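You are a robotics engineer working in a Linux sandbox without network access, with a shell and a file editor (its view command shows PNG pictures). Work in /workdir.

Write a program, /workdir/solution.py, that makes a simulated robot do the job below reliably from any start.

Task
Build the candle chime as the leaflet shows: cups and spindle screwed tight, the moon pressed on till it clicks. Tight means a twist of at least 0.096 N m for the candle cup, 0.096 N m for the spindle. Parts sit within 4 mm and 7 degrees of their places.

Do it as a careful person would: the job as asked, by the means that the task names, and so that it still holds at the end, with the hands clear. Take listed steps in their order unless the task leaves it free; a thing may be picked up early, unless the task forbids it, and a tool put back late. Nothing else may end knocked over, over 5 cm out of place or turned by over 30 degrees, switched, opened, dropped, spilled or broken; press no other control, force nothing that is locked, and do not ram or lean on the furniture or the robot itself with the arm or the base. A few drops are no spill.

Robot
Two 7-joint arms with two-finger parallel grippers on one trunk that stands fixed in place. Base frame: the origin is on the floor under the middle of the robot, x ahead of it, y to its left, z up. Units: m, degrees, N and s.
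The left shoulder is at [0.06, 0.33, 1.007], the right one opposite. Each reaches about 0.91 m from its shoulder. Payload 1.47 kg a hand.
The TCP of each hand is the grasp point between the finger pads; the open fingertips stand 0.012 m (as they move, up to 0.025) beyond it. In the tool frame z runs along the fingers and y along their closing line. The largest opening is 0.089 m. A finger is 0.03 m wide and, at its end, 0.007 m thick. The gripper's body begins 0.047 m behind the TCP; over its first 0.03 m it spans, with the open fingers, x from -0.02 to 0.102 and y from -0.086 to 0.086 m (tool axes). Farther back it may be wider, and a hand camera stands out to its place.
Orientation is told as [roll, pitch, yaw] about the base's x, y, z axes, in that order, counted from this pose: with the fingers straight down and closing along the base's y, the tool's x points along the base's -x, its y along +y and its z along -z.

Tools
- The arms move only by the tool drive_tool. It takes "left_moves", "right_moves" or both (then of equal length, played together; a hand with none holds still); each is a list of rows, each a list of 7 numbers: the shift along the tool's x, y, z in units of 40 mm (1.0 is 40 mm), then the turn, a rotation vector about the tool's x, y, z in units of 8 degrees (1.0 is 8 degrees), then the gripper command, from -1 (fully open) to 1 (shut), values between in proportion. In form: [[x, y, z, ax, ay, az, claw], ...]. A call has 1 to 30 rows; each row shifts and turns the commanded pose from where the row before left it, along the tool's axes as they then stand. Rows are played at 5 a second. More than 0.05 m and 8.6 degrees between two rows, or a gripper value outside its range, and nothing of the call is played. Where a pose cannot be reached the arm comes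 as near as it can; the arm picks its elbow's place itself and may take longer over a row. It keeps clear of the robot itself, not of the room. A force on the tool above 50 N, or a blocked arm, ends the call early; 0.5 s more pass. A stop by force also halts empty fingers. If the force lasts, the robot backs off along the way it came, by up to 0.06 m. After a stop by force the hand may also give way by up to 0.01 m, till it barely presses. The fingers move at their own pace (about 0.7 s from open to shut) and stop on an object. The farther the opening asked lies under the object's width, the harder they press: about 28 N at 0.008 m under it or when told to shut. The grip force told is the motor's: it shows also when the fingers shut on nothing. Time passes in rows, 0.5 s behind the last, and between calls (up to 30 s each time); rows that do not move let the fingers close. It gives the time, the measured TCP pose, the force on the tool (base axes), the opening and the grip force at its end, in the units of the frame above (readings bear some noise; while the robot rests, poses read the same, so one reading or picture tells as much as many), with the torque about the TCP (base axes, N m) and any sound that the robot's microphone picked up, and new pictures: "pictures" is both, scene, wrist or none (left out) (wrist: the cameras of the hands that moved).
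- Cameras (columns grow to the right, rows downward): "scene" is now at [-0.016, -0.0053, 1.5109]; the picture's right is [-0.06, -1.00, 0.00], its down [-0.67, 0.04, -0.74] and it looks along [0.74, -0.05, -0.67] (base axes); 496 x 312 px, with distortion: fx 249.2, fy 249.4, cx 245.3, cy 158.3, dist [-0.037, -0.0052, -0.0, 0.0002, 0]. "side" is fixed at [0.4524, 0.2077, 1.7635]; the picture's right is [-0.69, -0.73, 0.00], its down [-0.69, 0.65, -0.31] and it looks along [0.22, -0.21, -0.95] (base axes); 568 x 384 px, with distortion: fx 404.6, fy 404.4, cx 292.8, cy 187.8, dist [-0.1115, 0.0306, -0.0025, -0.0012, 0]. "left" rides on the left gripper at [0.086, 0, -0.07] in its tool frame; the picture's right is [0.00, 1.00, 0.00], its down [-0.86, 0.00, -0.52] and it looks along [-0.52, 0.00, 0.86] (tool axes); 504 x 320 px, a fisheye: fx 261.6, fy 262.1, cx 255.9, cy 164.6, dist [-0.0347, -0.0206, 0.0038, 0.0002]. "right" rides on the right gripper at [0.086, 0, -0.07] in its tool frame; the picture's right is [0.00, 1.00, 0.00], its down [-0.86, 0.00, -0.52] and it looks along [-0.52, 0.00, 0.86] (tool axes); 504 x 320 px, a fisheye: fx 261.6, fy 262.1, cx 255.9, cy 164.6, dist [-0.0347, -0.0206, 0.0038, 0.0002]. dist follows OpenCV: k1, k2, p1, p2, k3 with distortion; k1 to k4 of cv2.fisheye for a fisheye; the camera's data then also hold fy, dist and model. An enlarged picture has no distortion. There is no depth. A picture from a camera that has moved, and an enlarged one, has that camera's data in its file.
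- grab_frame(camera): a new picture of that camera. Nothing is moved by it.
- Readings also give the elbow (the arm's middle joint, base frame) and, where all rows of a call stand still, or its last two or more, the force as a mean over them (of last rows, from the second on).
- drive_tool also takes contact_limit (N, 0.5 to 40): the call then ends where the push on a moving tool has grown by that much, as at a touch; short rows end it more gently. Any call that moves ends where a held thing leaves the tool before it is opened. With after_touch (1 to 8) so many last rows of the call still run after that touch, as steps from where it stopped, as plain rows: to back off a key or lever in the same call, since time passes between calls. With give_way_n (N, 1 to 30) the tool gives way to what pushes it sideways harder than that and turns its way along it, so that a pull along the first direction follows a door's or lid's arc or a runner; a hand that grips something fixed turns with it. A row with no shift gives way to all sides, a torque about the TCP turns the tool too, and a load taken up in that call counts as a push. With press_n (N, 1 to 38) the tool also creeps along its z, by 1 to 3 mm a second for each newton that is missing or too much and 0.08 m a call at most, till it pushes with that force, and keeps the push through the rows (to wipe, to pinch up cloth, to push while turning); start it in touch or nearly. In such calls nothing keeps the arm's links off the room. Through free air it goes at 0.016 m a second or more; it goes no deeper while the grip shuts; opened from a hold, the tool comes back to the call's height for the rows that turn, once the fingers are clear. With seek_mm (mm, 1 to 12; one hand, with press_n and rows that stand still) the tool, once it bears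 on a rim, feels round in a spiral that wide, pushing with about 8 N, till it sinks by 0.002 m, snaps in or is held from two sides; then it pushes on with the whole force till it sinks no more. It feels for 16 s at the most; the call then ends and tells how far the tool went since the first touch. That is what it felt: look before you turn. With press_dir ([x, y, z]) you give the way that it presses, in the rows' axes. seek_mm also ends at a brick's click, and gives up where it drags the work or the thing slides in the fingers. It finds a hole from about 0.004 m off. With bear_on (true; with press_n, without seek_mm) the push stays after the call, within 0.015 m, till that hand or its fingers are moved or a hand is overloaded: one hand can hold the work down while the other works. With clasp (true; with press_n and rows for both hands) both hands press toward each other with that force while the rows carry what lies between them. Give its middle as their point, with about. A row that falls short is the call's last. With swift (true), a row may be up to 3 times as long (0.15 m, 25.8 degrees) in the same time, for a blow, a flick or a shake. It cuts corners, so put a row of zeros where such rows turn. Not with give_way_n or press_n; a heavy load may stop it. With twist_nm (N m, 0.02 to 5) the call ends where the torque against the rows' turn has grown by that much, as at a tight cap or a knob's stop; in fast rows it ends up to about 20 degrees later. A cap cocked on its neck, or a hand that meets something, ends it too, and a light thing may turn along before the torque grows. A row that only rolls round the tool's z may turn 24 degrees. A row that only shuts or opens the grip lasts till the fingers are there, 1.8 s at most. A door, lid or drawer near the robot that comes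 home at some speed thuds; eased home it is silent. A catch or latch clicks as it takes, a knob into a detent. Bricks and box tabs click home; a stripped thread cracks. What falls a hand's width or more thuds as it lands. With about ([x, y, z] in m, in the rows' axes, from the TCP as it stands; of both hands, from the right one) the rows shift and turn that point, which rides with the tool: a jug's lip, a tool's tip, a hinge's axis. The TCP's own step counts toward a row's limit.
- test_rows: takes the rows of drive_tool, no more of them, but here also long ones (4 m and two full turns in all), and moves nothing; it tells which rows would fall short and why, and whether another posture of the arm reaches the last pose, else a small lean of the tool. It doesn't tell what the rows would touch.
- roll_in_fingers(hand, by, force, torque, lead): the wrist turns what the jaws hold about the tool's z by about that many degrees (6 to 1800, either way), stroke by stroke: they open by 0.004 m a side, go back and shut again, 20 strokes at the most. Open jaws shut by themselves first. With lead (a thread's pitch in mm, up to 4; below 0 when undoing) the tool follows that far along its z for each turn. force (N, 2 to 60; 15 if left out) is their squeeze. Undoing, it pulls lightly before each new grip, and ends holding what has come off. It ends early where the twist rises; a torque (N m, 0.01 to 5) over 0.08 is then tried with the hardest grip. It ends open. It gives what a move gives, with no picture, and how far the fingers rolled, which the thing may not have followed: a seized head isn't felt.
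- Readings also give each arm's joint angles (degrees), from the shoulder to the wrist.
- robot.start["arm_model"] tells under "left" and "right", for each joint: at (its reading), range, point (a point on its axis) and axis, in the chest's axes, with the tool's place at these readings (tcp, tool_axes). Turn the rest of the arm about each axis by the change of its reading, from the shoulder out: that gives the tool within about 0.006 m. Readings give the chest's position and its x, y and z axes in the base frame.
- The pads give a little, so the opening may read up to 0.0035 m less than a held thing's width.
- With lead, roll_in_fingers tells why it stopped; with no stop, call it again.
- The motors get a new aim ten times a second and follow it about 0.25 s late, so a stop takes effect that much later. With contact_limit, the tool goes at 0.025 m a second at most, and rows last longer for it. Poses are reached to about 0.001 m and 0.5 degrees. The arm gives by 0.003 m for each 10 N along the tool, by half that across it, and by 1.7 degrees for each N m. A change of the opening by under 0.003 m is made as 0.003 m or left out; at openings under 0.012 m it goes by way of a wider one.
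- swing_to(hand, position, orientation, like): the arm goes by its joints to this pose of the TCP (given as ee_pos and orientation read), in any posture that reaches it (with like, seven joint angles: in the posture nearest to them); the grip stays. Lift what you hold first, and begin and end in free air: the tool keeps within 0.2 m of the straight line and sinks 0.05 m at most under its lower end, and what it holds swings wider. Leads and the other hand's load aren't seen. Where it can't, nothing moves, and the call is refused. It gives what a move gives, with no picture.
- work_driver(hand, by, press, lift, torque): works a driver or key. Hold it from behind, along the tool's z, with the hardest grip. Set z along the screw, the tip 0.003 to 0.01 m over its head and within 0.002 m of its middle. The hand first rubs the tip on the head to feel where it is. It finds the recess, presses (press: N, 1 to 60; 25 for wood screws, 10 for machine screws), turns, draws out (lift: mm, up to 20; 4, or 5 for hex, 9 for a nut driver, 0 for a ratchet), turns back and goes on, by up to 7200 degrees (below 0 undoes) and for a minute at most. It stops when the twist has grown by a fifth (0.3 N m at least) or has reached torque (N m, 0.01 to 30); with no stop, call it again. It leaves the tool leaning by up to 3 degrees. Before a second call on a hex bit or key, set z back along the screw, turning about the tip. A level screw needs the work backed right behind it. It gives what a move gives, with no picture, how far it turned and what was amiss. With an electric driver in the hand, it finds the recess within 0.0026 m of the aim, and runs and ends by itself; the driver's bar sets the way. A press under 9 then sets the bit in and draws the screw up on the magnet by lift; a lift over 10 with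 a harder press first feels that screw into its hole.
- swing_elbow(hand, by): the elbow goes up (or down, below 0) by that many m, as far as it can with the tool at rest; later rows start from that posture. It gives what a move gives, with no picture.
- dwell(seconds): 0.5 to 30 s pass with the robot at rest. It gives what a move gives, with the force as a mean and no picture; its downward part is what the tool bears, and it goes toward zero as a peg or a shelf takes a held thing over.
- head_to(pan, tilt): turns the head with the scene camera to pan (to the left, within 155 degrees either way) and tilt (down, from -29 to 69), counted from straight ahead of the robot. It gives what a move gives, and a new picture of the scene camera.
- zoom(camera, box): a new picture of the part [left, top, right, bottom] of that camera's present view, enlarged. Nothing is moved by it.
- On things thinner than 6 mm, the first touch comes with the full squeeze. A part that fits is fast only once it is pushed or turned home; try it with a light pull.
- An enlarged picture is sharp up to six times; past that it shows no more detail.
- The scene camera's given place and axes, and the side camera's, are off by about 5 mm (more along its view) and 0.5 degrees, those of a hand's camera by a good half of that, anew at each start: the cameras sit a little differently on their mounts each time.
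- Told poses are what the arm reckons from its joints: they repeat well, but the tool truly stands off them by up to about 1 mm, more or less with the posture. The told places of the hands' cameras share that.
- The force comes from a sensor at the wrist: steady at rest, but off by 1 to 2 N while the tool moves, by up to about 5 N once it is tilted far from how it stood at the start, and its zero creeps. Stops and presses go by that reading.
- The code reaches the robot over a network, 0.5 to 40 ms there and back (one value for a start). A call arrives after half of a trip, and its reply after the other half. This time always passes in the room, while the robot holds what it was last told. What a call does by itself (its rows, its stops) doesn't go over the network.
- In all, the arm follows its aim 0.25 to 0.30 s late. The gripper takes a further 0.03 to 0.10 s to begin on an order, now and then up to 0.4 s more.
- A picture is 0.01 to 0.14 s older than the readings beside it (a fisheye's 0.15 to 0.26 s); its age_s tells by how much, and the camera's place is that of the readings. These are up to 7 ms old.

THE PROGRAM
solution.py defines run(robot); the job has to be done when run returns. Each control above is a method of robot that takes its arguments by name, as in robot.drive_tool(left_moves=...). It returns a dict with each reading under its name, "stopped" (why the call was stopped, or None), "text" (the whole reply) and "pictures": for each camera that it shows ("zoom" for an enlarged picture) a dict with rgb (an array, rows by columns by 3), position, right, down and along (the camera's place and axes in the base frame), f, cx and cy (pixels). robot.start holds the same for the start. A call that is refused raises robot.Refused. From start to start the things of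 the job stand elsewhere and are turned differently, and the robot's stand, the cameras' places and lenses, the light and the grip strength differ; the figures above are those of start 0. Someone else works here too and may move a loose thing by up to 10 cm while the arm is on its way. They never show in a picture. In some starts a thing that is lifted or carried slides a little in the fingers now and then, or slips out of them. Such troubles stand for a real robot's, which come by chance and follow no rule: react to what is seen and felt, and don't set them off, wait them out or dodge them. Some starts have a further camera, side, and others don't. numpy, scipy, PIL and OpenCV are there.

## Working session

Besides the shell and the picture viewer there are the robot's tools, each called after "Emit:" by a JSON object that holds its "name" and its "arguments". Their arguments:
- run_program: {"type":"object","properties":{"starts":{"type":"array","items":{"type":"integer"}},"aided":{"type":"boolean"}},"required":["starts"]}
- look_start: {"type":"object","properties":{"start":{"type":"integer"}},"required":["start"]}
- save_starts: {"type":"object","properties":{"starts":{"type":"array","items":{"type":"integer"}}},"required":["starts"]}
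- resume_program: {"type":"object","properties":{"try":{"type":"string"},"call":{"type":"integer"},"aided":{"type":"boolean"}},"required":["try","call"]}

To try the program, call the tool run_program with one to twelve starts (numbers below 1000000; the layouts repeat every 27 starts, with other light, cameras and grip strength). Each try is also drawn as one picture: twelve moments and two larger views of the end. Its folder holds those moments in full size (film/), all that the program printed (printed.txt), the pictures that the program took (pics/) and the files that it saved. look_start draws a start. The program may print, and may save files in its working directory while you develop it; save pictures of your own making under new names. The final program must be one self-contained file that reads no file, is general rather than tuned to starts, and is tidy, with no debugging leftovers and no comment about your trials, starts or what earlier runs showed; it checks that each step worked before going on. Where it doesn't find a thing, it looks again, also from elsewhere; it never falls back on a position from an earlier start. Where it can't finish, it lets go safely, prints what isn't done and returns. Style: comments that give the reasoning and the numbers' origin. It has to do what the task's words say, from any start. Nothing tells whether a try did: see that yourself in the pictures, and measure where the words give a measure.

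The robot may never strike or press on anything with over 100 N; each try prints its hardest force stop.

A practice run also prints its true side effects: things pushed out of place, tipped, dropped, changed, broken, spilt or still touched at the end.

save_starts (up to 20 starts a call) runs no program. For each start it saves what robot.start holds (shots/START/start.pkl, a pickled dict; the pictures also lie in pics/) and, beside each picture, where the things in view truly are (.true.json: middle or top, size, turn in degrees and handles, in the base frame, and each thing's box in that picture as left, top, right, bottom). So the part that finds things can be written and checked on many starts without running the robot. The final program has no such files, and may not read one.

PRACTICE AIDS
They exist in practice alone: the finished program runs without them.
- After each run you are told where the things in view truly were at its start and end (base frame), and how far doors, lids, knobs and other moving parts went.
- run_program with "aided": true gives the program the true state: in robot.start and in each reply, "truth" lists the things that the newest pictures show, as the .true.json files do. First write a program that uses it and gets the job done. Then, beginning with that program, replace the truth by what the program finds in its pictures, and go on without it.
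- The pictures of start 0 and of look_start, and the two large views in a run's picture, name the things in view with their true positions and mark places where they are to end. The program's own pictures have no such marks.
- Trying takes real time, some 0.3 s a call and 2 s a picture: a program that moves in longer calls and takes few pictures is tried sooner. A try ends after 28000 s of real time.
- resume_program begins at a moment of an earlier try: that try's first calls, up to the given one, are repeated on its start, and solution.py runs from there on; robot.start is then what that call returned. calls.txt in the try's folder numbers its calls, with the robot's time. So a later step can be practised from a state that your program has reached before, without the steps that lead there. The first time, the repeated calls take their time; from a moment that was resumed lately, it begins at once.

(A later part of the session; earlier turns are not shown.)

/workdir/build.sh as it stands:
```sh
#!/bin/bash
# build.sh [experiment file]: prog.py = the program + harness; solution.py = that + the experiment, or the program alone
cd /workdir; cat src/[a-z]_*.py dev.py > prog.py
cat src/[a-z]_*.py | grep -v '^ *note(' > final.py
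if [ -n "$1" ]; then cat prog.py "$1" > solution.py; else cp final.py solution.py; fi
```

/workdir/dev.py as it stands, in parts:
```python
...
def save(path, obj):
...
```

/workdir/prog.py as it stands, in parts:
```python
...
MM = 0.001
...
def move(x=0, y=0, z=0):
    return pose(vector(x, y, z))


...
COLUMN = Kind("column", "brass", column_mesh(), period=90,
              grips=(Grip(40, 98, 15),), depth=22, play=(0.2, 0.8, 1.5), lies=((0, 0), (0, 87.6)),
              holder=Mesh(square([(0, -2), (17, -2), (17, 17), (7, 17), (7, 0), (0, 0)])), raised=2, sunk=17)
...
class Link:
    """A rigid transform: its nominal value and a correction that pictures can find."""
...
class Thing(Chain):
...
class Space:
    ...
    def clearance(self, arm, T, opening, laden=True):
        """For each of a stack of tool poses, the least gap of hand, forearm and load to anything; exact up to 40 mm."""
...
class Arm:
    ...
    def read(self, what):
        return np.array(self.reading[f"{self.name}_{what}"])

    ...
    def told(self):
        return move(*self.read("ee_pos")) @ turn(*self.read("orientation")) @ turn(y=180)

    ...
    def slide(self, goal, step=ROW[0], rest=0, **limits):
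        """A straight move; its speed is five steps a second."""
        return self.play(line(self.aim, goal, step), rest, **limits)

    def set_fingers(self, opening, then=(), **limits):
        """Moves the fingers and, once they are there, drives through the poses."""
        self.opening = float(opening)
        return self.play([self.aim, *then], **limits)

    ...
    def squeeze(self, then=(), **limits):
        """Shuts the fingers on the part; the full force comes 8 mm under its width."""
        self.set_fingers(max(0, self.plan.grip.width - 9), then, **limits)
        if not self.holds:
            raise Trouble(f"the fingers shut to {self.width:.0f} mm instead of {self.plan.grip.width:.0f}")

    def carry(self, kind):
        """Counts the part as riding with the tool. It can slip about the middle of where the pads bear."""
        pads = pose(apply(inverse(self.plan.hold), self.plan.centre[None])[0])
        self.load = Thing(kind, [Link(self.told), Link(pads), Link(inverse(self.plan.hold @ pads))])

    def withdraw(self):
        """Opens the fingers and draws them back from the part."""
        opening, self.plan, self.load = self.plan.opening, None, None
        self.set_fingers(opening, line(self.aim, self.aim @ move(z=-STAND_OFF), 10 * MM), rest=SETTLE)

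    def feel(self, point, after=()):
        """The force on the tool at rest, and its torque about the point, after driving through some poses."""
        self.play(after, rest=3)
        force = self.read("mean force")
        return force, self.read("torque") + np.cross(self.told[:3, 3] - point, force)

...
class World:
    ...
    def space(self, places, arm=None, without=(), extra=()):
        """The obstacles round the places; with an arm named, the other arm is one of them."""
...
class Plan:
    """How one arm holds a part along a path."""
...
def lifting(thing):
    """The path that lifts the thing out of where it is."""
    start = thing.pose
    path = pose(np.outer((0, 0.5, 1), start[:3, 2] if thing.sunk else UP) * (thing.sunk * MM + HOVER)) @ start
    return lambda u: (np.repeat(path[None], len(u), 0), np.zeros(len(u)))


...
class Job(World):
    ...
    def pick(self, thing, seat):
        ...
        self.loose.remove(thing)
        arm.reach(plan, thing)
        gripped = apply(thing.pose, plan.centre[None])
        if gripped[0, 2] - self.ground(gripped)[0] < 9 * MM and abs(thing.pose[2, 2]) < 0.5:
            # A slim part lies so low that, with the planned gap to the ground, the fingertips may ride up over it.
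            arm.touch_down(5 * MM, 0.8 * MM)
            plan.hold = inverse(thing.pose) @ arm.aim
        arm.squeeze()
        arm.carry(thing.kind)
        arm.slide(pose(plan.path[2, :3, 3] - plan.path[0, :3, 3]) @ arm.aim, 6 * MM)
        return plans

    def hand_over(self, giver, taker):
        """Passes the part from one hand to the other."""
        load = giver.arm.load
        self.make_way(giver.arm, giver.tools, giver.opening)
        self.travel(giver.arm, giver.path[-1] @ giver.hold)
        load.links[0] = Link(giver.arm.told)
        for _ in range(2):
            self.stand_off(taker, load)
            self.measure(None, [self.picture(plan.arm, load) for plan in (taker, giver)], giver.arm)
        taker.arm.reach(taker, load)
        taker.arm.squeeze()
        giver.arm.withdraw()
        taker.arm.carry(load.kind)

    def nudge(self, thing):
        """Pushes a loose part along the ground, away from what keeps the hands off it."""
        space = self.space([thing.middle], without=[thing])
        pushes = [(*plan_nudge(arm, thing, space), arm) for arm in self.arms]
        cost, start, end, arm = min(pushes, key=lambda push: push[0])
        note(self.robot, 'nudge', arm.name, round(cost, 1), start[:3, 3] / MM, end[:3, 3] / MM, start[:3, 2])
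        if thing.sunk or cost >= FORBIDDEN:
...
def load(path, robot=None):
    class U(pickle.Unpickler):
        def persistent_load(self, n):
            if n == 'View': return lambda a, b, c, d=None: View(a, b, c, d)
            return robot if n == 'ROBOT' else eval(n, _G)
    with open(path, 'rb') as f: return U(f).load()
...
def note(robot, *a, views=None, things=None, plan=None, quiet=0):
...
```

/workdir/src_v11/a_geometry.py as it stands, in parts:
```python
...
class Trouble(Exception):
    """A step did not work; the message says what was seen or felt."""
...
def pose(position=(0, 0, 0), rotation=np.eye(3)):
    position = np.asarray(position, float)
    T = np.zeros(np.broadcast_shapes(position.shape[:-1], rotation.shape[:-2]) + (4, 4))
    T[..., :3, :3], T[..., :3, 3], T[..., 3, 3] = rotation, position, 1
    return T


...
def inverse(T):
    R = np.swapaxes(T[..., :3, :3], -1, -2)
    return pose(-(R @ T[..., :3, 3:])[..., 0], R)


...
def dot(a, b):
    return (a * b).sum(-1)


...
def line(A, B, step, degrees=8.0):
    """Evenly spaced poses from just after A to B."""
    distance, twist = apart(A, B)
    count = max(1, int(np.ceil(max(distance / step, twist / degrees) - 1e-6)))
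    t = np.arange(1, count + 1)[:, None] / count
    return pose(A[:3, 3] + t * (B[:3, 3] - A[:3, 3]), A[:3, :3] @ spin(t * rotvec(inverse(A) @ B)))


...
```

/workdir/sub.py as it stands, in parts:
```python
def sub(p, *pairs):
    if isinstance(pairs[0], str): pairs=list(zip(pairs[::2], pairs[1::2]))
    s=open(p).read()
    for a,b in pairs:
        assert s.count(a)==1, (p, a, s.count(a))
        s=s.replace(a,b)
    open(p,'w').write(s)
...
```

```bash
cd /workdir; cat m2.py; sed -n 80,140p dev.py; python - <<'E'
from PIL import Image
fs=['517_left','519_zoom','520_zoom']
ims=[Image.open(f'runs/036_start18/pics/{f}.png').convert('RGB') for f in fs]
import glob
print(sorted(glob.glob('runs/035_start18/pics/46*')))
ims.append(Image.open('runs/035_start18/pics/461_zoom.png').convert('RGB'))
w=max(i.width for i in ims);h=max(i.height for i in ims)
o=Image.new('RGB',(2*w,2*h))
for k,i in enumerate(ims):o.paste(i,(w*(k%2),h*(k//2)))
o.save('o.png');print(o.size)
E
```

```text
import sys
from PIL import Image
fs=sys.argv[1:]; ims=[Image.open(f) for f in fs]
o=Image.new('RGB',(2016,504*((len(fs)+1)//2)))
for k,i in enumerate(ims):
    s=min(1008/i.width,504/i.height); o.paste(i.resize((int(i.width*s),int(i.height*s))),(k%2*1008,k//2*504))
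o.save('/workdir/o.png')
    import traceback
    global JOB
    robot, wall = Spy(robot), _time.time()
    try:
        if checkpoint:
            job, steps = load(checkpoint, robot); robot.n = int(checkpoint[:-3].rsplit('_', 1)[1]); JOB = job
        else:
            JOB = job = Job(robot); job.persist(job.prepare)
            steps = [(s[0].__name__, *s[1:]) for s in job.steps() if s[1].kind not in SKIP][:STOP_AFTER]
        while steps:
            note(robot, '========', steps[0][0], steps[0][1].kind.name, 't', robot.t, 'wall', round(_time.time() - wall)); save('c%02d_%d.pk' % (len(steps), robot.n), (job, steps))
            if not job.persist(job.do, getattr(job, steps[0][0]), *steps[0][1:]):
                print('FAILED', steps[0][0], steps[0][1].kind.name)
                if steps[0][0] not in ('align', 'arrange') and not GO_ON: break
                if steps[0][0] == 'fit': steps[1:] = [s for s in steps[1:] if steps[0][1].links[-1] not in s[1].links]
            steps.pop(0)
        job.persist(job.leave)
    except Exception: print(traceback.format_exc()[-700:])
    print('built', len(JOB.built), 't', robot.t, 'calls', robot.n, 'wall', round(_time.time() - wall))
['runs/035_start18/pics/460_zoom.json', 'runs/035_start18/pics/460_zoom.png', 'runs/035_start18/pics/464_zoom.json', 'runs/035_start18/pics/464_zoom.png', 'runs/035_start18/pics/465_zoom.json', 'runs/035_start18/pics/465_zoom.png', 'runs/035_start18/pics/466_zoom.json', 'runs/035_start18/pics/466_zoom.png']Traceback (most recent call last):
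  File "<stdin>", line 6, in <module>
    fp = builtins.open(filename, "rb")
FileNotFoundError: [Errno 2] No such file or directory: 'runs/035_start18/pics/461_zoom.png'
```

View /workdir/o.png

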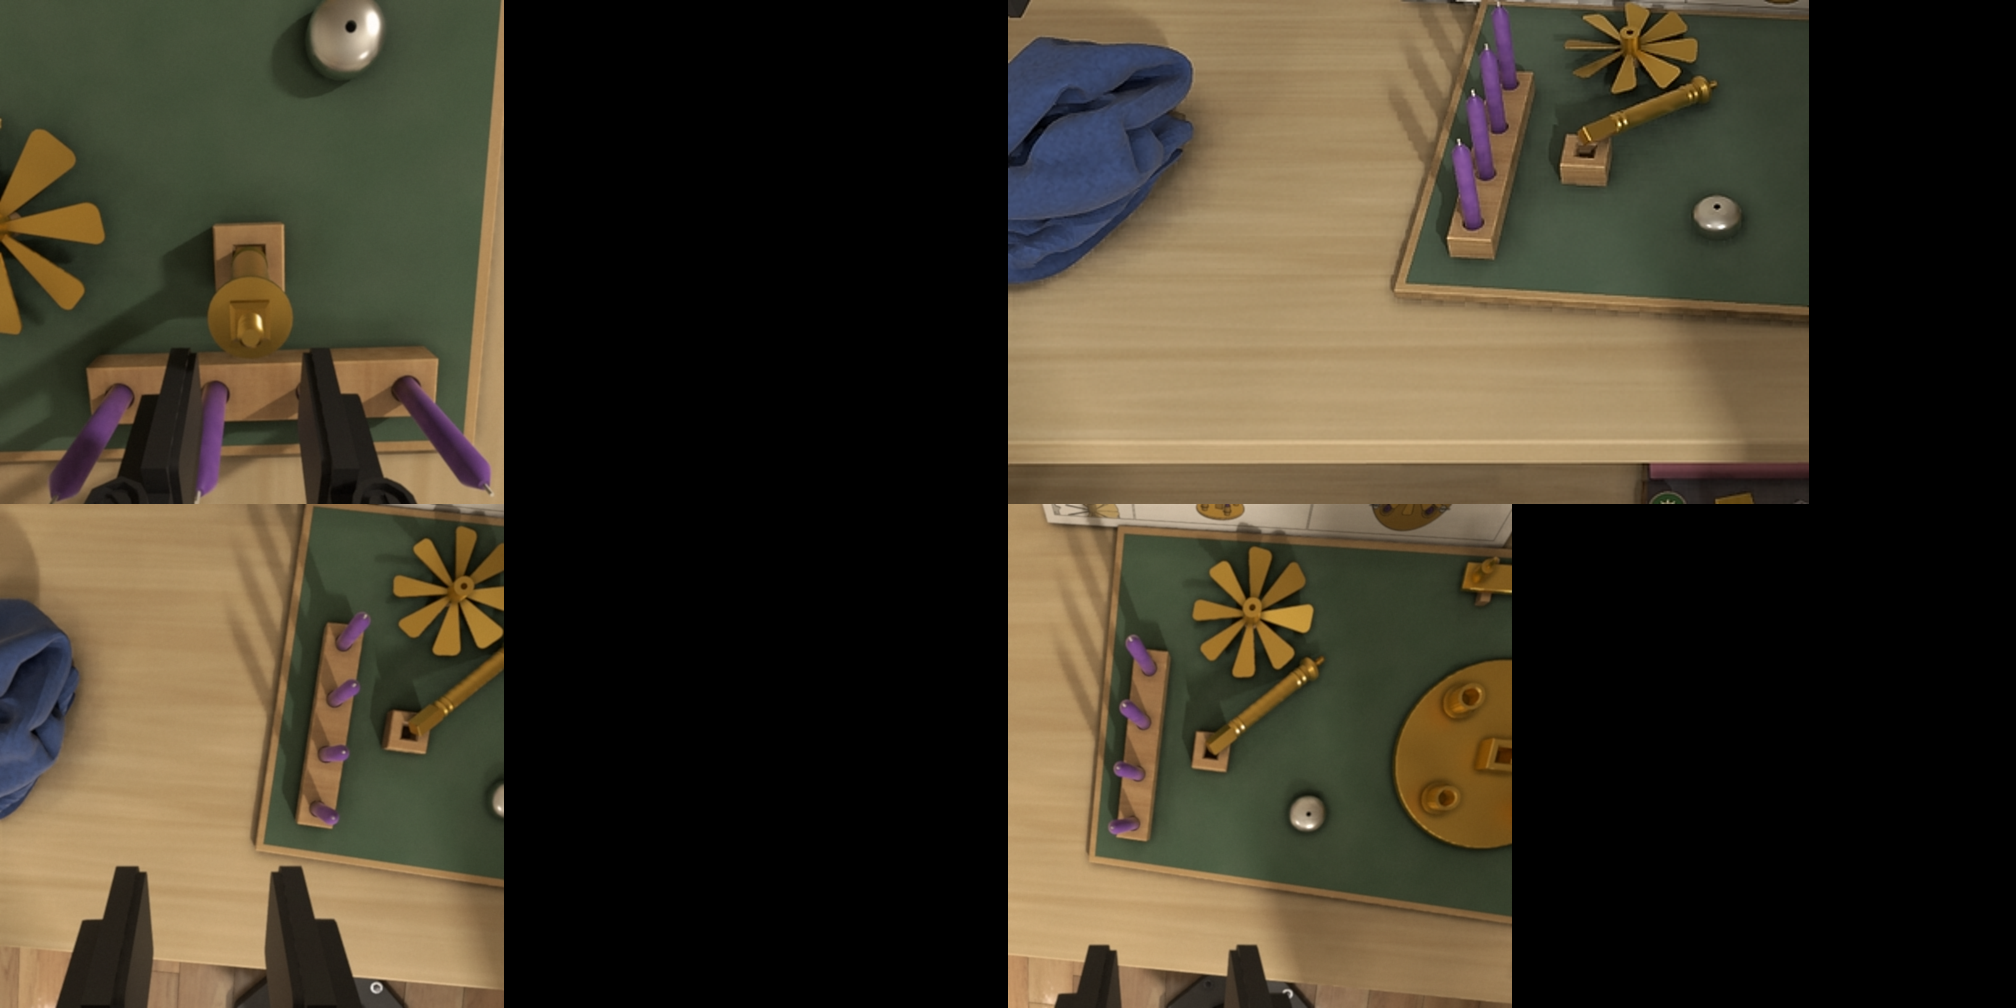

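```bash
cd /workdir; python m2.py runs/036_start18/pics/{517_left,519_zoom,520_zoom,518_right}.png
```

```text
(no output)
```

View /workdir/o.png

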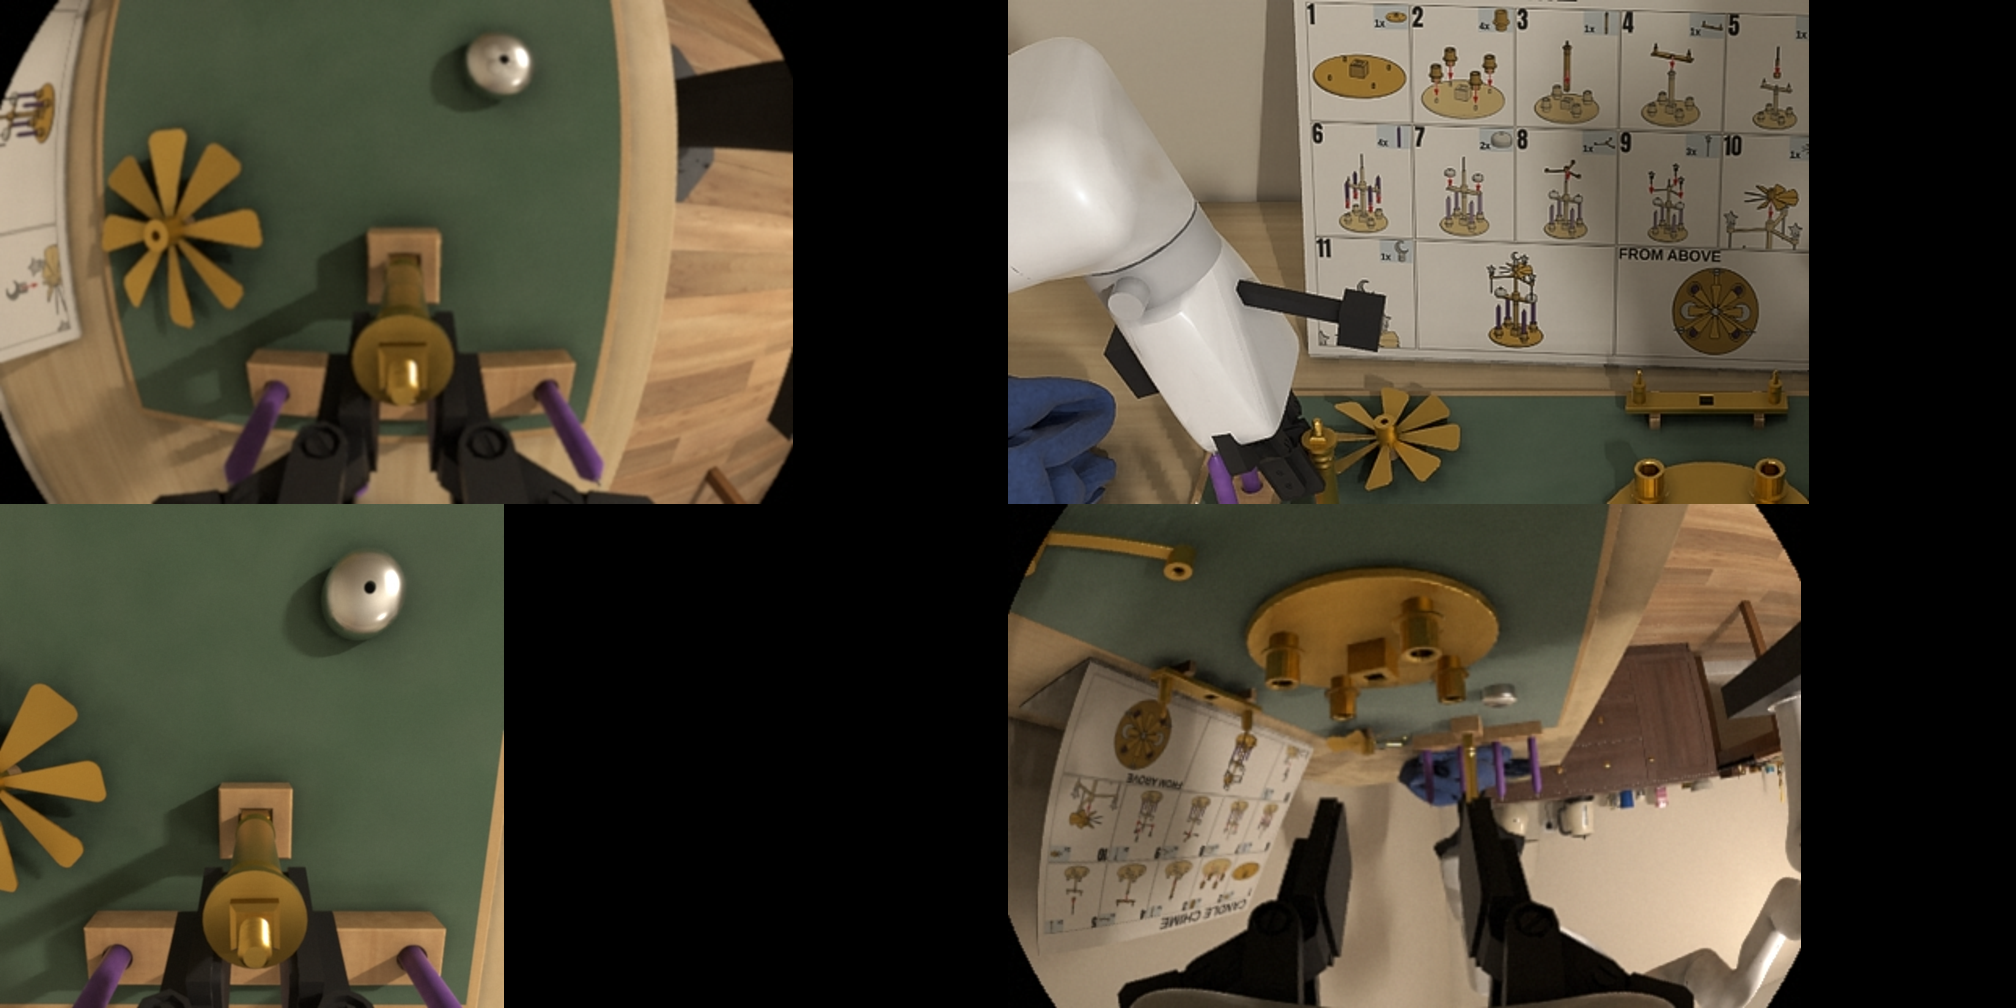

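```bash
cd /workdir; python - <<'E'
import json,glob,collections
c=collections.Counter()
for f in glob.glob('shots/*/pics/*.true.json')[:60]:
    d=json.load(open(f)); d=d if isinstance(d,list) else d.get('things',d)
    for t in d: c[t['name'] if isinstance(t,dict) else t]+=1
print(c)
E
cat > exp_caught.py <<'E'
def run(robot):
    st = robot.start
    arm = Arm.__new__(Arm); arm.robot, arm.name, arm.reading, arm.load, arm.heard = robot, 'left', st, None, ''
    arm.aim, arm.opening = arm.told, 6
    a0 = arm.aim
    for lift in (0, 30):
        a0 = move(z=lift * MM) @ a0; arm.slide(a0, 6 * MM)
        for d in (4, -4, 6, -6, 8, -8):
            t = arm.reading['t']
            ok = arm.slide(a0 @ move(y=d * MM), 2 * MM, rest=1, contact_limit=3)
            print(lift, d, ok, (arm.reading['stopped'] or '')[:30], (arm.told - a0)[:3, 3] / MM, arm.read('force'), round(arm.reading['t'] - t, 1))
            arm.slide(a0, 4 * MM)
E
./build.sh exp_caught.py
```

```text
Counter({'chime candle': 224, 'candle cup': 184, 'star striker': 152, 'dome bell': 112, 'chime column': 56, 'bell bar': 56, 'star carrier': 56, 'vane wheel': 56})
```

Emit:
{"name": "resume_program", "arguments": {"try": "035_start18", "call": 466}}

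```text
start 18: the program ran to its end; ended at 1045 s after 26 calls; force stops 0; side effects: chime column is still touched; picture: runs/037_start18/film.png
truly, at the start (base frame, m): chime candle middle [0.587, 0.29, 0.798], turned -90.0 degrees; chime candle middle [0.637, 0.29, 0.798], turned -90.0 degrees; chime candle middle [0.687, 0.29, 0.798], turned -90.0 degrees; chime candle middle [0.737, 0.29, 0.798], turned -90.0 degrees; chime column middle [0.667, 0.22, 0.819], turned -90.0 degrees; bell bar middle [0.837, -0.04, 0.776], turned -90.0 degrees; dome bell middle [0.619, 0.117, 0.757], turned -163.0 degrees; dome bell middle [0.605, -0.206, 0.757], turned -177.0 degrees; star carrier middle [0.782, -0.255, 0.769], turned -90.0 degrees; star striker middle [0.582, -0.375, 0.8], turned -105.0 degrees; star striker middle [0.642, -0.375, 0.8], turned -85.0 degrees; star striker middle [0.702, -0.375, 0.8], turned -65.0 degrees; vane wheel middle [0.792, 0.2, 0.771], turned -90.0 degrees; candle cup middle [0.499, 0.18, 0.753], turned -87.0 degrees; candle cup middle [0.734, 0.096, 0.764], turned 143.0 degrees; candle cup middle [0.742, -0.378, 0.764], turned 89.0 degrees
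truly, at the end (base frame, m): chime candle middle [0.587, 0.29, 0.798], turned -90.0 degrees; chime candle middle [0.637, 0.29, 0.798], turned -90.0 degrees; chime candle middle [0.687, 0.29, 0.798], turned -90.0 degrees; chime candle middle [0.737, 0.29, 0.798], turned -90.0 degrees; chime column middle [0.668, 0.215, 0.853], turned -90.0 degrees; bell bar middle [0.837, -0.04, 0.776], turned -90.0 degrees; dome bell middle [0.619, 0.117, 0.757], turned -163.0 degrees; dome bell middle [0.605, -0.206, 0.757], turned -177.0 degrees; star carrier middle [0.782, -0.255, 0.769], turned -90.0 degrees; star striker middle [0.582, -0.375, 0.8], turned -105.0 degrees; star striker middle [0.642, -0.375, 0.8], turned -85.0 degrees; star striker middle [0.702, -0.375, 0.8], turned -65.0 degrees; vane wheel middle [0.792, 0.2, 0.771], turned -90.0 degrees; candle cup middle [0.649, 0.004, 0.773], turned 82.0 degrees; candle cup middle [0.735, 0.004, 0.773], turned 160.0 degrees; candle cup middle [0.649, -0.082, 0.773], turned 73.0 degrees
0 4 True  [-3.5  0.1  0.6] [ 3.2  0.  -2.2] 1.2
0 -4 True  [ 3.3 -0.2  0.2] [-1.3  0.  -3. ] 1.1
0 6 True  [-5.3  0.3  1.1] [ 3.5 -0.1 -2.1] 1.3
0 -6 True  [4.7 0.2 0.1] [-1.8 -0.1 -2.3] 1.4
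0 8 False stopped in row 5 (left hand):  [-5.1  0.6  0.8] [ 1.1  0.  -3.4] 1.5
0 -8 True  [ 6.5 -0.6 -0.1] [-2.1 -0.1 -1.5] 1.5
30 4 True  [-3.9 -0.1  0.1] [ 0.9 -0.2 -3.1] 1.1
30 -4 True  [ 3.6 -0.2 -0.3] [ 0.5 -0.1 -3.2] 1.1
30 6 True  [-6.6 -0.3 -0.3] [ 0.8 -0.1 -3.2] 1.3
30 -6 True  [ 5.7  0.3 -0.1] [ 0.7 -0.1 -3.3] 1.3
30 8 True  [-8.6  0.  -0.3] [ 0.8 -0.2 -3. ] 1.6
30 -8 True  [ 7.2 -0.3  0. ] [ 0.7 -0.1 -3.3] 1.6
```

```bash
cd /workdir; python - <<'E'
from sub import *
sub(g, '''        arm.carry(thing.kind)
        arm.slide(pose(plan.path[2, :3, 3] - plan.path[0, :3, 3]) @ arm.aim, 6 * MM)
        return plans
''', '''        arm.carry(thing.kind)
        self.lift(plan, thing)
        return plans

    def lift(self, plan, thing):
        """Lifts the part clear. One that has slid in the fingers, and so is still in its holder, is put back."""
        arm, taken, middle = plan.arm, plan.arm.aim, thing.middle
        lifted = pose(plan.path[2, :3, 3] - plan.path[0, :3, 3]) @ taken
        arm.slide(lifted, 6 * MM)
        if not (thing.sunk or thing.kind.holder):
            return
        # A step along the closing line, past the holder's play, takes over 2 N if it drags the tray along.
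        sides = lifted @ move(y=np.array([-5, 5]) * MM)
        side = sides[self.space([middle], arm).clearance(arm, sides, arm.width).argmax()]
        free = arm.feel(middle)[0]
        drag = dot(arm.feel(middle, line(lifted, side, 2.5 * MM))[0] - free, lifted[:3, 1])
        note(self.robot, 'drag', round(drag, 1))
        arm.slide(lifted)
        if abs(drag) > 1.2:
            arm.load = None
            arm.slide(taken, 2 * MM, contact_limit=3)
            arm.set_fingers(plan.opening, line(arm.aim, taken, 4 * MM), contact_limit=5)
            raise Trouble(f"the {thing.kind.name} has not come out of its holder")
''')
E
grep -n "def line" -A12 src/a_geometry.py
cat > exp_caught.py <<'E'
def run(robot):
    st = robot.start
    class O: pass
    arm = Arm.__new__(Arm); arm.robot, arm.name, arm.reading, arm.load, arm.heard = robot, 'left', st, None, ''
    arm.aim, arm.opening = arm.told, 6
    job = Job.__new__(Job); job.robot = None
    sp = O(); sp.clearance = lambda a, T, w: np.array([0, 1.]); job.space = lambda *a: sp
    thing = Thing(COLUMN, [Link(move(0.667, 0.22, 0.752))]); thing.sunk = 17
    plan = Plan(arm, COLUMN.grips[0], np.zeros(3), inverse(thing.pose) @ arm.aim, 29, lifting(thing)([0])[0][0], 0)
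    taken = arm.aim
    for k in range(3):
        arm.plan = plan
        if k: arm.squeeze()
        arm.carry(COLUMN)
        try:
            job.lift(plan, thing); print('free', arm.told[:3, 3], arm.reading['t'])
            for j in range(4):
                arm.slide(move(z=-0.005) @ arm.aim); p2 = Plan(arm, plan.grip, plan.centre, plan.hold, 29, np.array([move(), move(), move(z=0.005)]), 0)
                job.lift(p2, thing)
            arm.slide(taken, 2 * MM, contact_limit=3); arm.withdraw(); break
        except Trouble as t:
            print(t, (arm.told - taken)[:3, 3] / MM, arm.width, arm.reading['t'])
E
./build.sh exp_caught.py
```

```text
113:def line(A, B, step, degrees=8.0):
114-    """Evenly spaced poses from just after A to B."""
115-    distance, twist = apart(A, B)
116-    count = max(1, int(np.ceil(max(distance / step, twist / degrees) - 1e-6)))
117-    t = np.arange(1, count + 1)[:, None] / count
118-    return pose(A[:3, 3] + t * (B[:3, 3] - A[:3, 3]), A[:3, :3] @ spin(t * rotvec(inverse(A) @ B)))
119-
120-
121-def thinned(points, cell):
122-    """One of the points in each cube; the cubes' size may differ from point to point."""
123-    cell = np.broadcast_to(cell, len(points))
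124-    index = np.floor(points / cell[:, None]).astype(np.int64) @ [1, 1 << 14, 1 << 28]
125-    return points[np.unique(index + ((cell * 1e4).astype(np.int64) << 44), return_index=True)[1]]
```

Emit:
{"name": "resume_program", "arguments": {"try": "035_start18", "call": 464}}

```text
start 18: the program ran to its end; ended at 1050 s after 33 calls; force stops 0; side effects: none; picture: runs/038_start18/film.png
truly, at the start (base frame, m): chime candle middle [0.587, 0.29, 0.798], turned -90.0 degrees; chime candle middle [0.637, 0.29, 0.798], turned -90.0 degrees; chime candle middle [0.687, 0.29, 0.798], turned -90.0 degrees; chime candle middle [0.737, 0.29, 0.798], turned -90.0 degrees; chime column middle [0.667, 0.22, 0.819], turned -90.0 degrees; bell bar middle [0.837, -0.04, 0.776], turned -90.0 degrees; dome bell middle [0.619, 0.117, 0.757], turned -163.0 degrees; dome bell middle [0.605, -0.206, 0.757], turned -177.0 degrees; star carrier middle [0.782, -0.255, 0.769], turned -90.0 degrees; star striker middle [0.582, -0.375, 0.8], turned -105.0 degrees; star striker middle [0.642, -0.375, 0.8], turned -85.0 degrees; star striker middle [0.702, -0.375, 0.8], turned -65.0 degrees; vane wheel middle [0.792, 0.2, 0.771], turned -90.0 degrees; candle cup middle [0.499, 0.18, 0.753], turned -87.0 degrees; candle cup middle [0.734, 0.096, 0.764], turned 143.0 degrees; candle cup middle [0.742, -0.378, 0.764], turned 89.0 degrees
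truly, at the end (base frame, m): chime candle middle [0.587, 0.29, 0.798], turned -90.0 degrees; chime candle middle [0.637, 0.29, 0.798], turned -90.0 degrees; chime candle middle [0.687, 0.29, 0.798], turned -90.0 degrees; chime candle middle [0.737, 0.29, 0.798], turned -90.0 degrees; chime column middle [0.667, 0.22, 0.819], turned -89.0 degrees; bell bar middle [0.837, -0.04, 0.776], turned -90.0 degrees; dome bell middle [0.619, 0.117, 0.757], turned -163.0 degrees; dome bell middle [0.605, -0.206, 0.757], turned -177.0 degrees; star carrier middle [0.782, -0.255, 0.769], turned -90.0 degrees; star striker middle [0.582, -0.375, 0.8], turned -105.0 degrees; star striker middle [0.642, -0.375, 0.8], turned -85.0 degrees; star striker middle [0.702, -0.375, 0.8], turned -65.0 degrees; vane wheel middle [0.792, 0.2, 0.771], turned -90.0 degrees; candle cup middle [0.649, 0.004, 0.773], turned 82.0 degrees; candle cup middle [0.735, 0.004, 0.773], turned 160.0 degrees; candle cup middle [0.649, -0.082, 0.773], turned 73.0 degrees
## drag -2.4
the column has not come out of its holder [-0.4 -0.2  0.5] 29.3 1017.9
## drag -0.0
free [0.67 0.23 0.87] 1024.0
## drag -0.0
## drag -0.1
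## drag 0.0
## drag -0.1
```

```bash
cd /workdir; ./build.sh; python lint.py; cp -r src src_v12; cp final.py final_v12.py; for d in runs/02[5-9]_* runs/03*; do echo $d $(stat -c %y $d/solution.py | cut -c12-19) $(stat -c %y $d/film.png | cut -c12-19) $(wc -l < $d/calls.txt) $(ls $d/pics | wc -l); done; nproc; uptime
```

```text
unused arg T wish
unused arg T wish
max line 120 2482
runs/025_start12 10:37:14 00:00:00 854 584
runs/025_start13 10:37:11 00:00:00 919 626
runs/025_start3 10:37:13 00:00:00 823 550
runs/025_start4 10:37:11 00:00:00 880 574
runs/026_start3 11:39:33 00:00:00 897 78
runs/027_start27 12:20:10 00:00:00 1157 674
runs/027_start28 12:20:18 00:00:00 1081 772
runs/027_start29 12:20:19 00:00:00 848 588
runs/027_start32 12:20:16 00:00:00 891 592
runs/028_start0 13:23:25 00:00:00 17 8
runs/029_start0 13:24:37 00:00:00 17 8
runs/030_start33 13:28:02 00:00:00 897 576
runs/030_start34 13:28:03 00:00:00 991 632
runs/030_start35 13:28:03 00:00:00 1119 608
runs/030_start36 13:28:01 00:00:00 984 648
runs/031_start37 14:38:44 00:00:00 1184 778
runs/031_start38 14:38:52 00:00:00 1654 908
runs/031_start54 14:38:48 00:00:00 2187 1588
runs/031_start62 14:38:50 00:00:00 1529 976
runs/032_start60 17:32:54 00:00:00 1027 614
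runs/032_start64 17:32:54 00:00:00 1084 654
runs/032_start65 17:32:59 00:00:00 1016 634
runs/032_start89 17:32:59 00:00:00 1047 676
runs/033_start57 18:37:09 00:00:00 1718 1148
runs/033_start61 18:37:09 00:00:00 1304 852
runs/033_start63 18:37:08 00:00:00 526 306
runs/033_start66 18:37:05 00:00:00 1397 920
runs/034_start14 21:11:18 00:00:00 1023 650
runs/034_start15 21:11:07 00:00:00 1012 642
runs/034_start16 21:11:17 00:00:00 852 520
runs/034_start17 21:11:12 00:00:00 1066 684
runs/035_start18 22:39:16 00:00:00 563 320
runs/035_start19 22:39:21 00:00:00 1059 650
runs/035_start20 22:39:11 00:00:00 1209 662
runs/035_start21 22:39:21 00:00:00 1077 720
runs/036_start18 23:38:14 00:00:00 478 10
runs/037_start18 00:00:44 00:00:00 492 0
runs/038_start18 00:04:40 00:00:00 497 0
2
 00:27:19 up 20:09,  0 users,  load average: 0.33, 0.18, 0.06ls: cannot access 'runs/037_start18/pics': No such file or directory
ls: cannot access 'runs/038_start18/pics': No such file or directory
```

```bash
cd /workdir; for n in $(ls runs | cut -c1-3 | uniq -c | awk '$1>=4{print $2}'); do for d in runs/${n}_*; do echo -n "$(basename $d) $(stat -c %y $d/solution.py | cut -c12-16)-$(stat -c %z $d/film.png | cut -c12-16) $(wc -l < $d/calls.txt) | "; done; echo; done; free -g; cat /sys/fs/cgroup/cpu.max
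```

```text
004_start1 04:24-04:24 4 | 004_start2 04:24-04:24 4 | 004_start3 04:24-04:24 4 | 004_start4 04:24-04:24 4 | 004_start5 04:24-04:24 4 | 004_start6 04:24-04:24 4 | 
005_start10 04:25-04:25 4 | 005_start11 04:25-04:25 4 | 005_start12 04:25-04:25 4 | 005_start13 04:25-04:25 4 | 005_start7 04:25-04:25 4 | 005_start8 04:25-04:25 4 | 005_start9 04:25-04:25 4 | 
015_start1 05:35-05:36 38 | 015_start12 05:34-05:36 38 | 015_start3 05:35-05:36 37 | 015_start9 05:34-05:36 37 | 
016_start27 05:44-05:45 38 | 016_start28 05:45-05:46 37 | 016_start29 05:44-05:45 38 | 016_start31 05:44-05:45 38 | 016_start32 05:45-05:46 36 | 016_start33 05:44-05:45 37 | 016_start34 05:43-05:45 37 | 016_start35 05:44-05:45 39 | 016_start36 05:45-05:46 38 | 016_start38 05:45-05:46 38 | 016_start39 05:44-05:45 38 | 016_start40 05:44-05:45 38 | 
017_start54 05:50-05:51 38 | 017_start55 05:50-05:51 37 | 017_start59 05:50-05:51 38 | 017_start63 05:50-05:51 37 | 
021_start0 07:01-07:10 118 | 021_start1 07:01-07:10 117 | 021_start2 07:01-07:10 118 | 021_start8 07:01-07:09 113 | 
022_start0 07:12-07:40 445 | 022_start1 07:12-07:45 565 | 022_start2 07:12-07:32 260 | 022_start8 07:12-07:38 383 | 
023_start0 08:15-08:40 461 | 023_start1 08:16-08:39 419 | 023_start2 08:16-08:49 643 | 023_start5 08:16-08:23 111 | 
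024_start12 08:58-09:36 701 | 024_start13 08:58-09:55 937 | 024_start3 08:58-10:08 1188 | 024_start4 08:58-09:58 1081 | 
025_start12 10:37-11:24 854 | 025_start13 10:37-11:30 919 | 025_start3 10:37-11:19 823 | 025_start4 10:37-11:22 880 | 
027_start27 12:20-13:14 1157 | 027_start28 12:20-13:09 1081 | 027_start29 12:20-13:01 848 | 027_start32 12:20-13:06 891 | 
030_start33 13:28-14:17 897 | 030_start34 13:28-14:21 991 | 030_start35 13:28-14:24 1119 | 030_start36 13:28-14:20 984 | 
031_start37 14:38-15:44 1184 | 031_start38 14:38-16:13 1654 | 031_start54 14:38-17:12 2187 | 031_start62 14:38-16:10 1529 | 
032_start60 17:32-18:24 1027 | 032_start64 17:32-18:31 1084 | 032_start65 17:32-18:24 1016 | 032_start89 17:32-18:26 1047 | 
033_start57 18:37-20:56 1718 | 033_start61 18:37-19:52 1304 | 033_start63 18:37-19:15 526 | 033_start66 18:37-20:05 1397 | 
034_start14 21:11-22:07 1023 | 034_start15 21:11-22:02 1012 | 034_start16 21:11-21:58 852 | 034_start17 21:11-22:07 1066 | 
035_start18 22:39-23:07 563 | 035_start19 22:39-23:29 1059 | 035_start20 22:39-23:34 1209 | 035_start21 22:39-23:29 1077 | 
               total        used        free      shared  buff/cache   available
Mem:               3           0           2           0           0           3
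Swap:              0           0           0cat: /sys/fs/cgroup/cpu.max: No such file or directory
```

```bash
cd /workdir; cat u14.py | head -20; ls carry | head -3; cat > u15.py <<'E'
import glob, prog
from prog import *
for f in sorted(glob.glob('carry/*.pk'))[:6]:
    o = load(f); job = o[0]
    for arm in job.arms:
        if arm.load:
            sides = arm.aim @ move(y=np.array([-5, 5]) * MM)
            print(f, arm.load.kind.name, job.space([arm.load.middle], arm).clearance(arm, sides, arm.width) / MM)
E
python u15.py; cmp solution.py final_v12.py && grep -c "note(" solution.py
```

```text
import sys, glob, time, importlib
mod=sys.argv[1]; P=importlib.import_module(mod); globals().update({k:v for k,v in vars(P).items() if not k.startswith('__')})
def peril(job, points):
    fall = np.maximum(points[..., 2] - job.table - MAT_HEIGHT, 0.01)
    inside = np.maximum(points[..., 0] - job.tray.pose[0, 3] + TRAY_HALF[0] + 0.03, 0)
    return np.exp(-inside / (0.4 * fall)) / 3 + fall / 10
tot=[]
for p in sorted(glob.glob('carry/*.pk')):
    job,i,goal=load(p); job.robot=None; P.JOB=job; arm=job.arms[i]
    sp=job.space([arm.aim[:3,3],goal[:3,3]],arm); t=time.process_time()
    for count in (60,120,180):
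        c=arm.route(goal,sp,count,*([job.peril] if hasattr(job,'peril') else []))
        if c is not None: break
    t=time.process_time()-t
    if c is None: print(p,'NONE'); continue
    trail=[arm.aim,*c]; poses=np.array([T for a,b in itertools.pairwise(trail) for T in (a,*line(a,b,*ROW))])
    fine=np.array([T for a,b in itertools.pairwise(trail) for T in line(a,b,.01,4)])
    far=(length(fine[:,:3,3]-goal[:3,3])>.04)&(length(fine[:,:3,3]-arm.aim[:3,3])>.04)
    gap=sp.clearance(arm,fine[far],arm.width).min()/MM if far.any() else 20
    r=peril(job,poses[:,:3,3]); row=(len(poses),len(c),r.mean()*100,r.max()*100,r.sum(),min(gap,20),arm.strain(fine).max(),t,count); tot.append(row)
032_start60_c10_x.pk
032_start60_c12_x.pk
032_start60_c17_x.pk
carry/032_start60_c10_x.pk moon [8.25 9.24]
carry/032_start60_c12_x.pk vane wheel [15.73 15.73]
carry/032_start60_c17_x.pk striker [4.84 4.84]
carry/032_start60_c18_x.pk striker [5.44 5.47]
carry/032_start60_c19_x.pk striker [4.95 4.95]
carry/032_start60_c21_x.pk star carrier [20.77 17.27]
0
```

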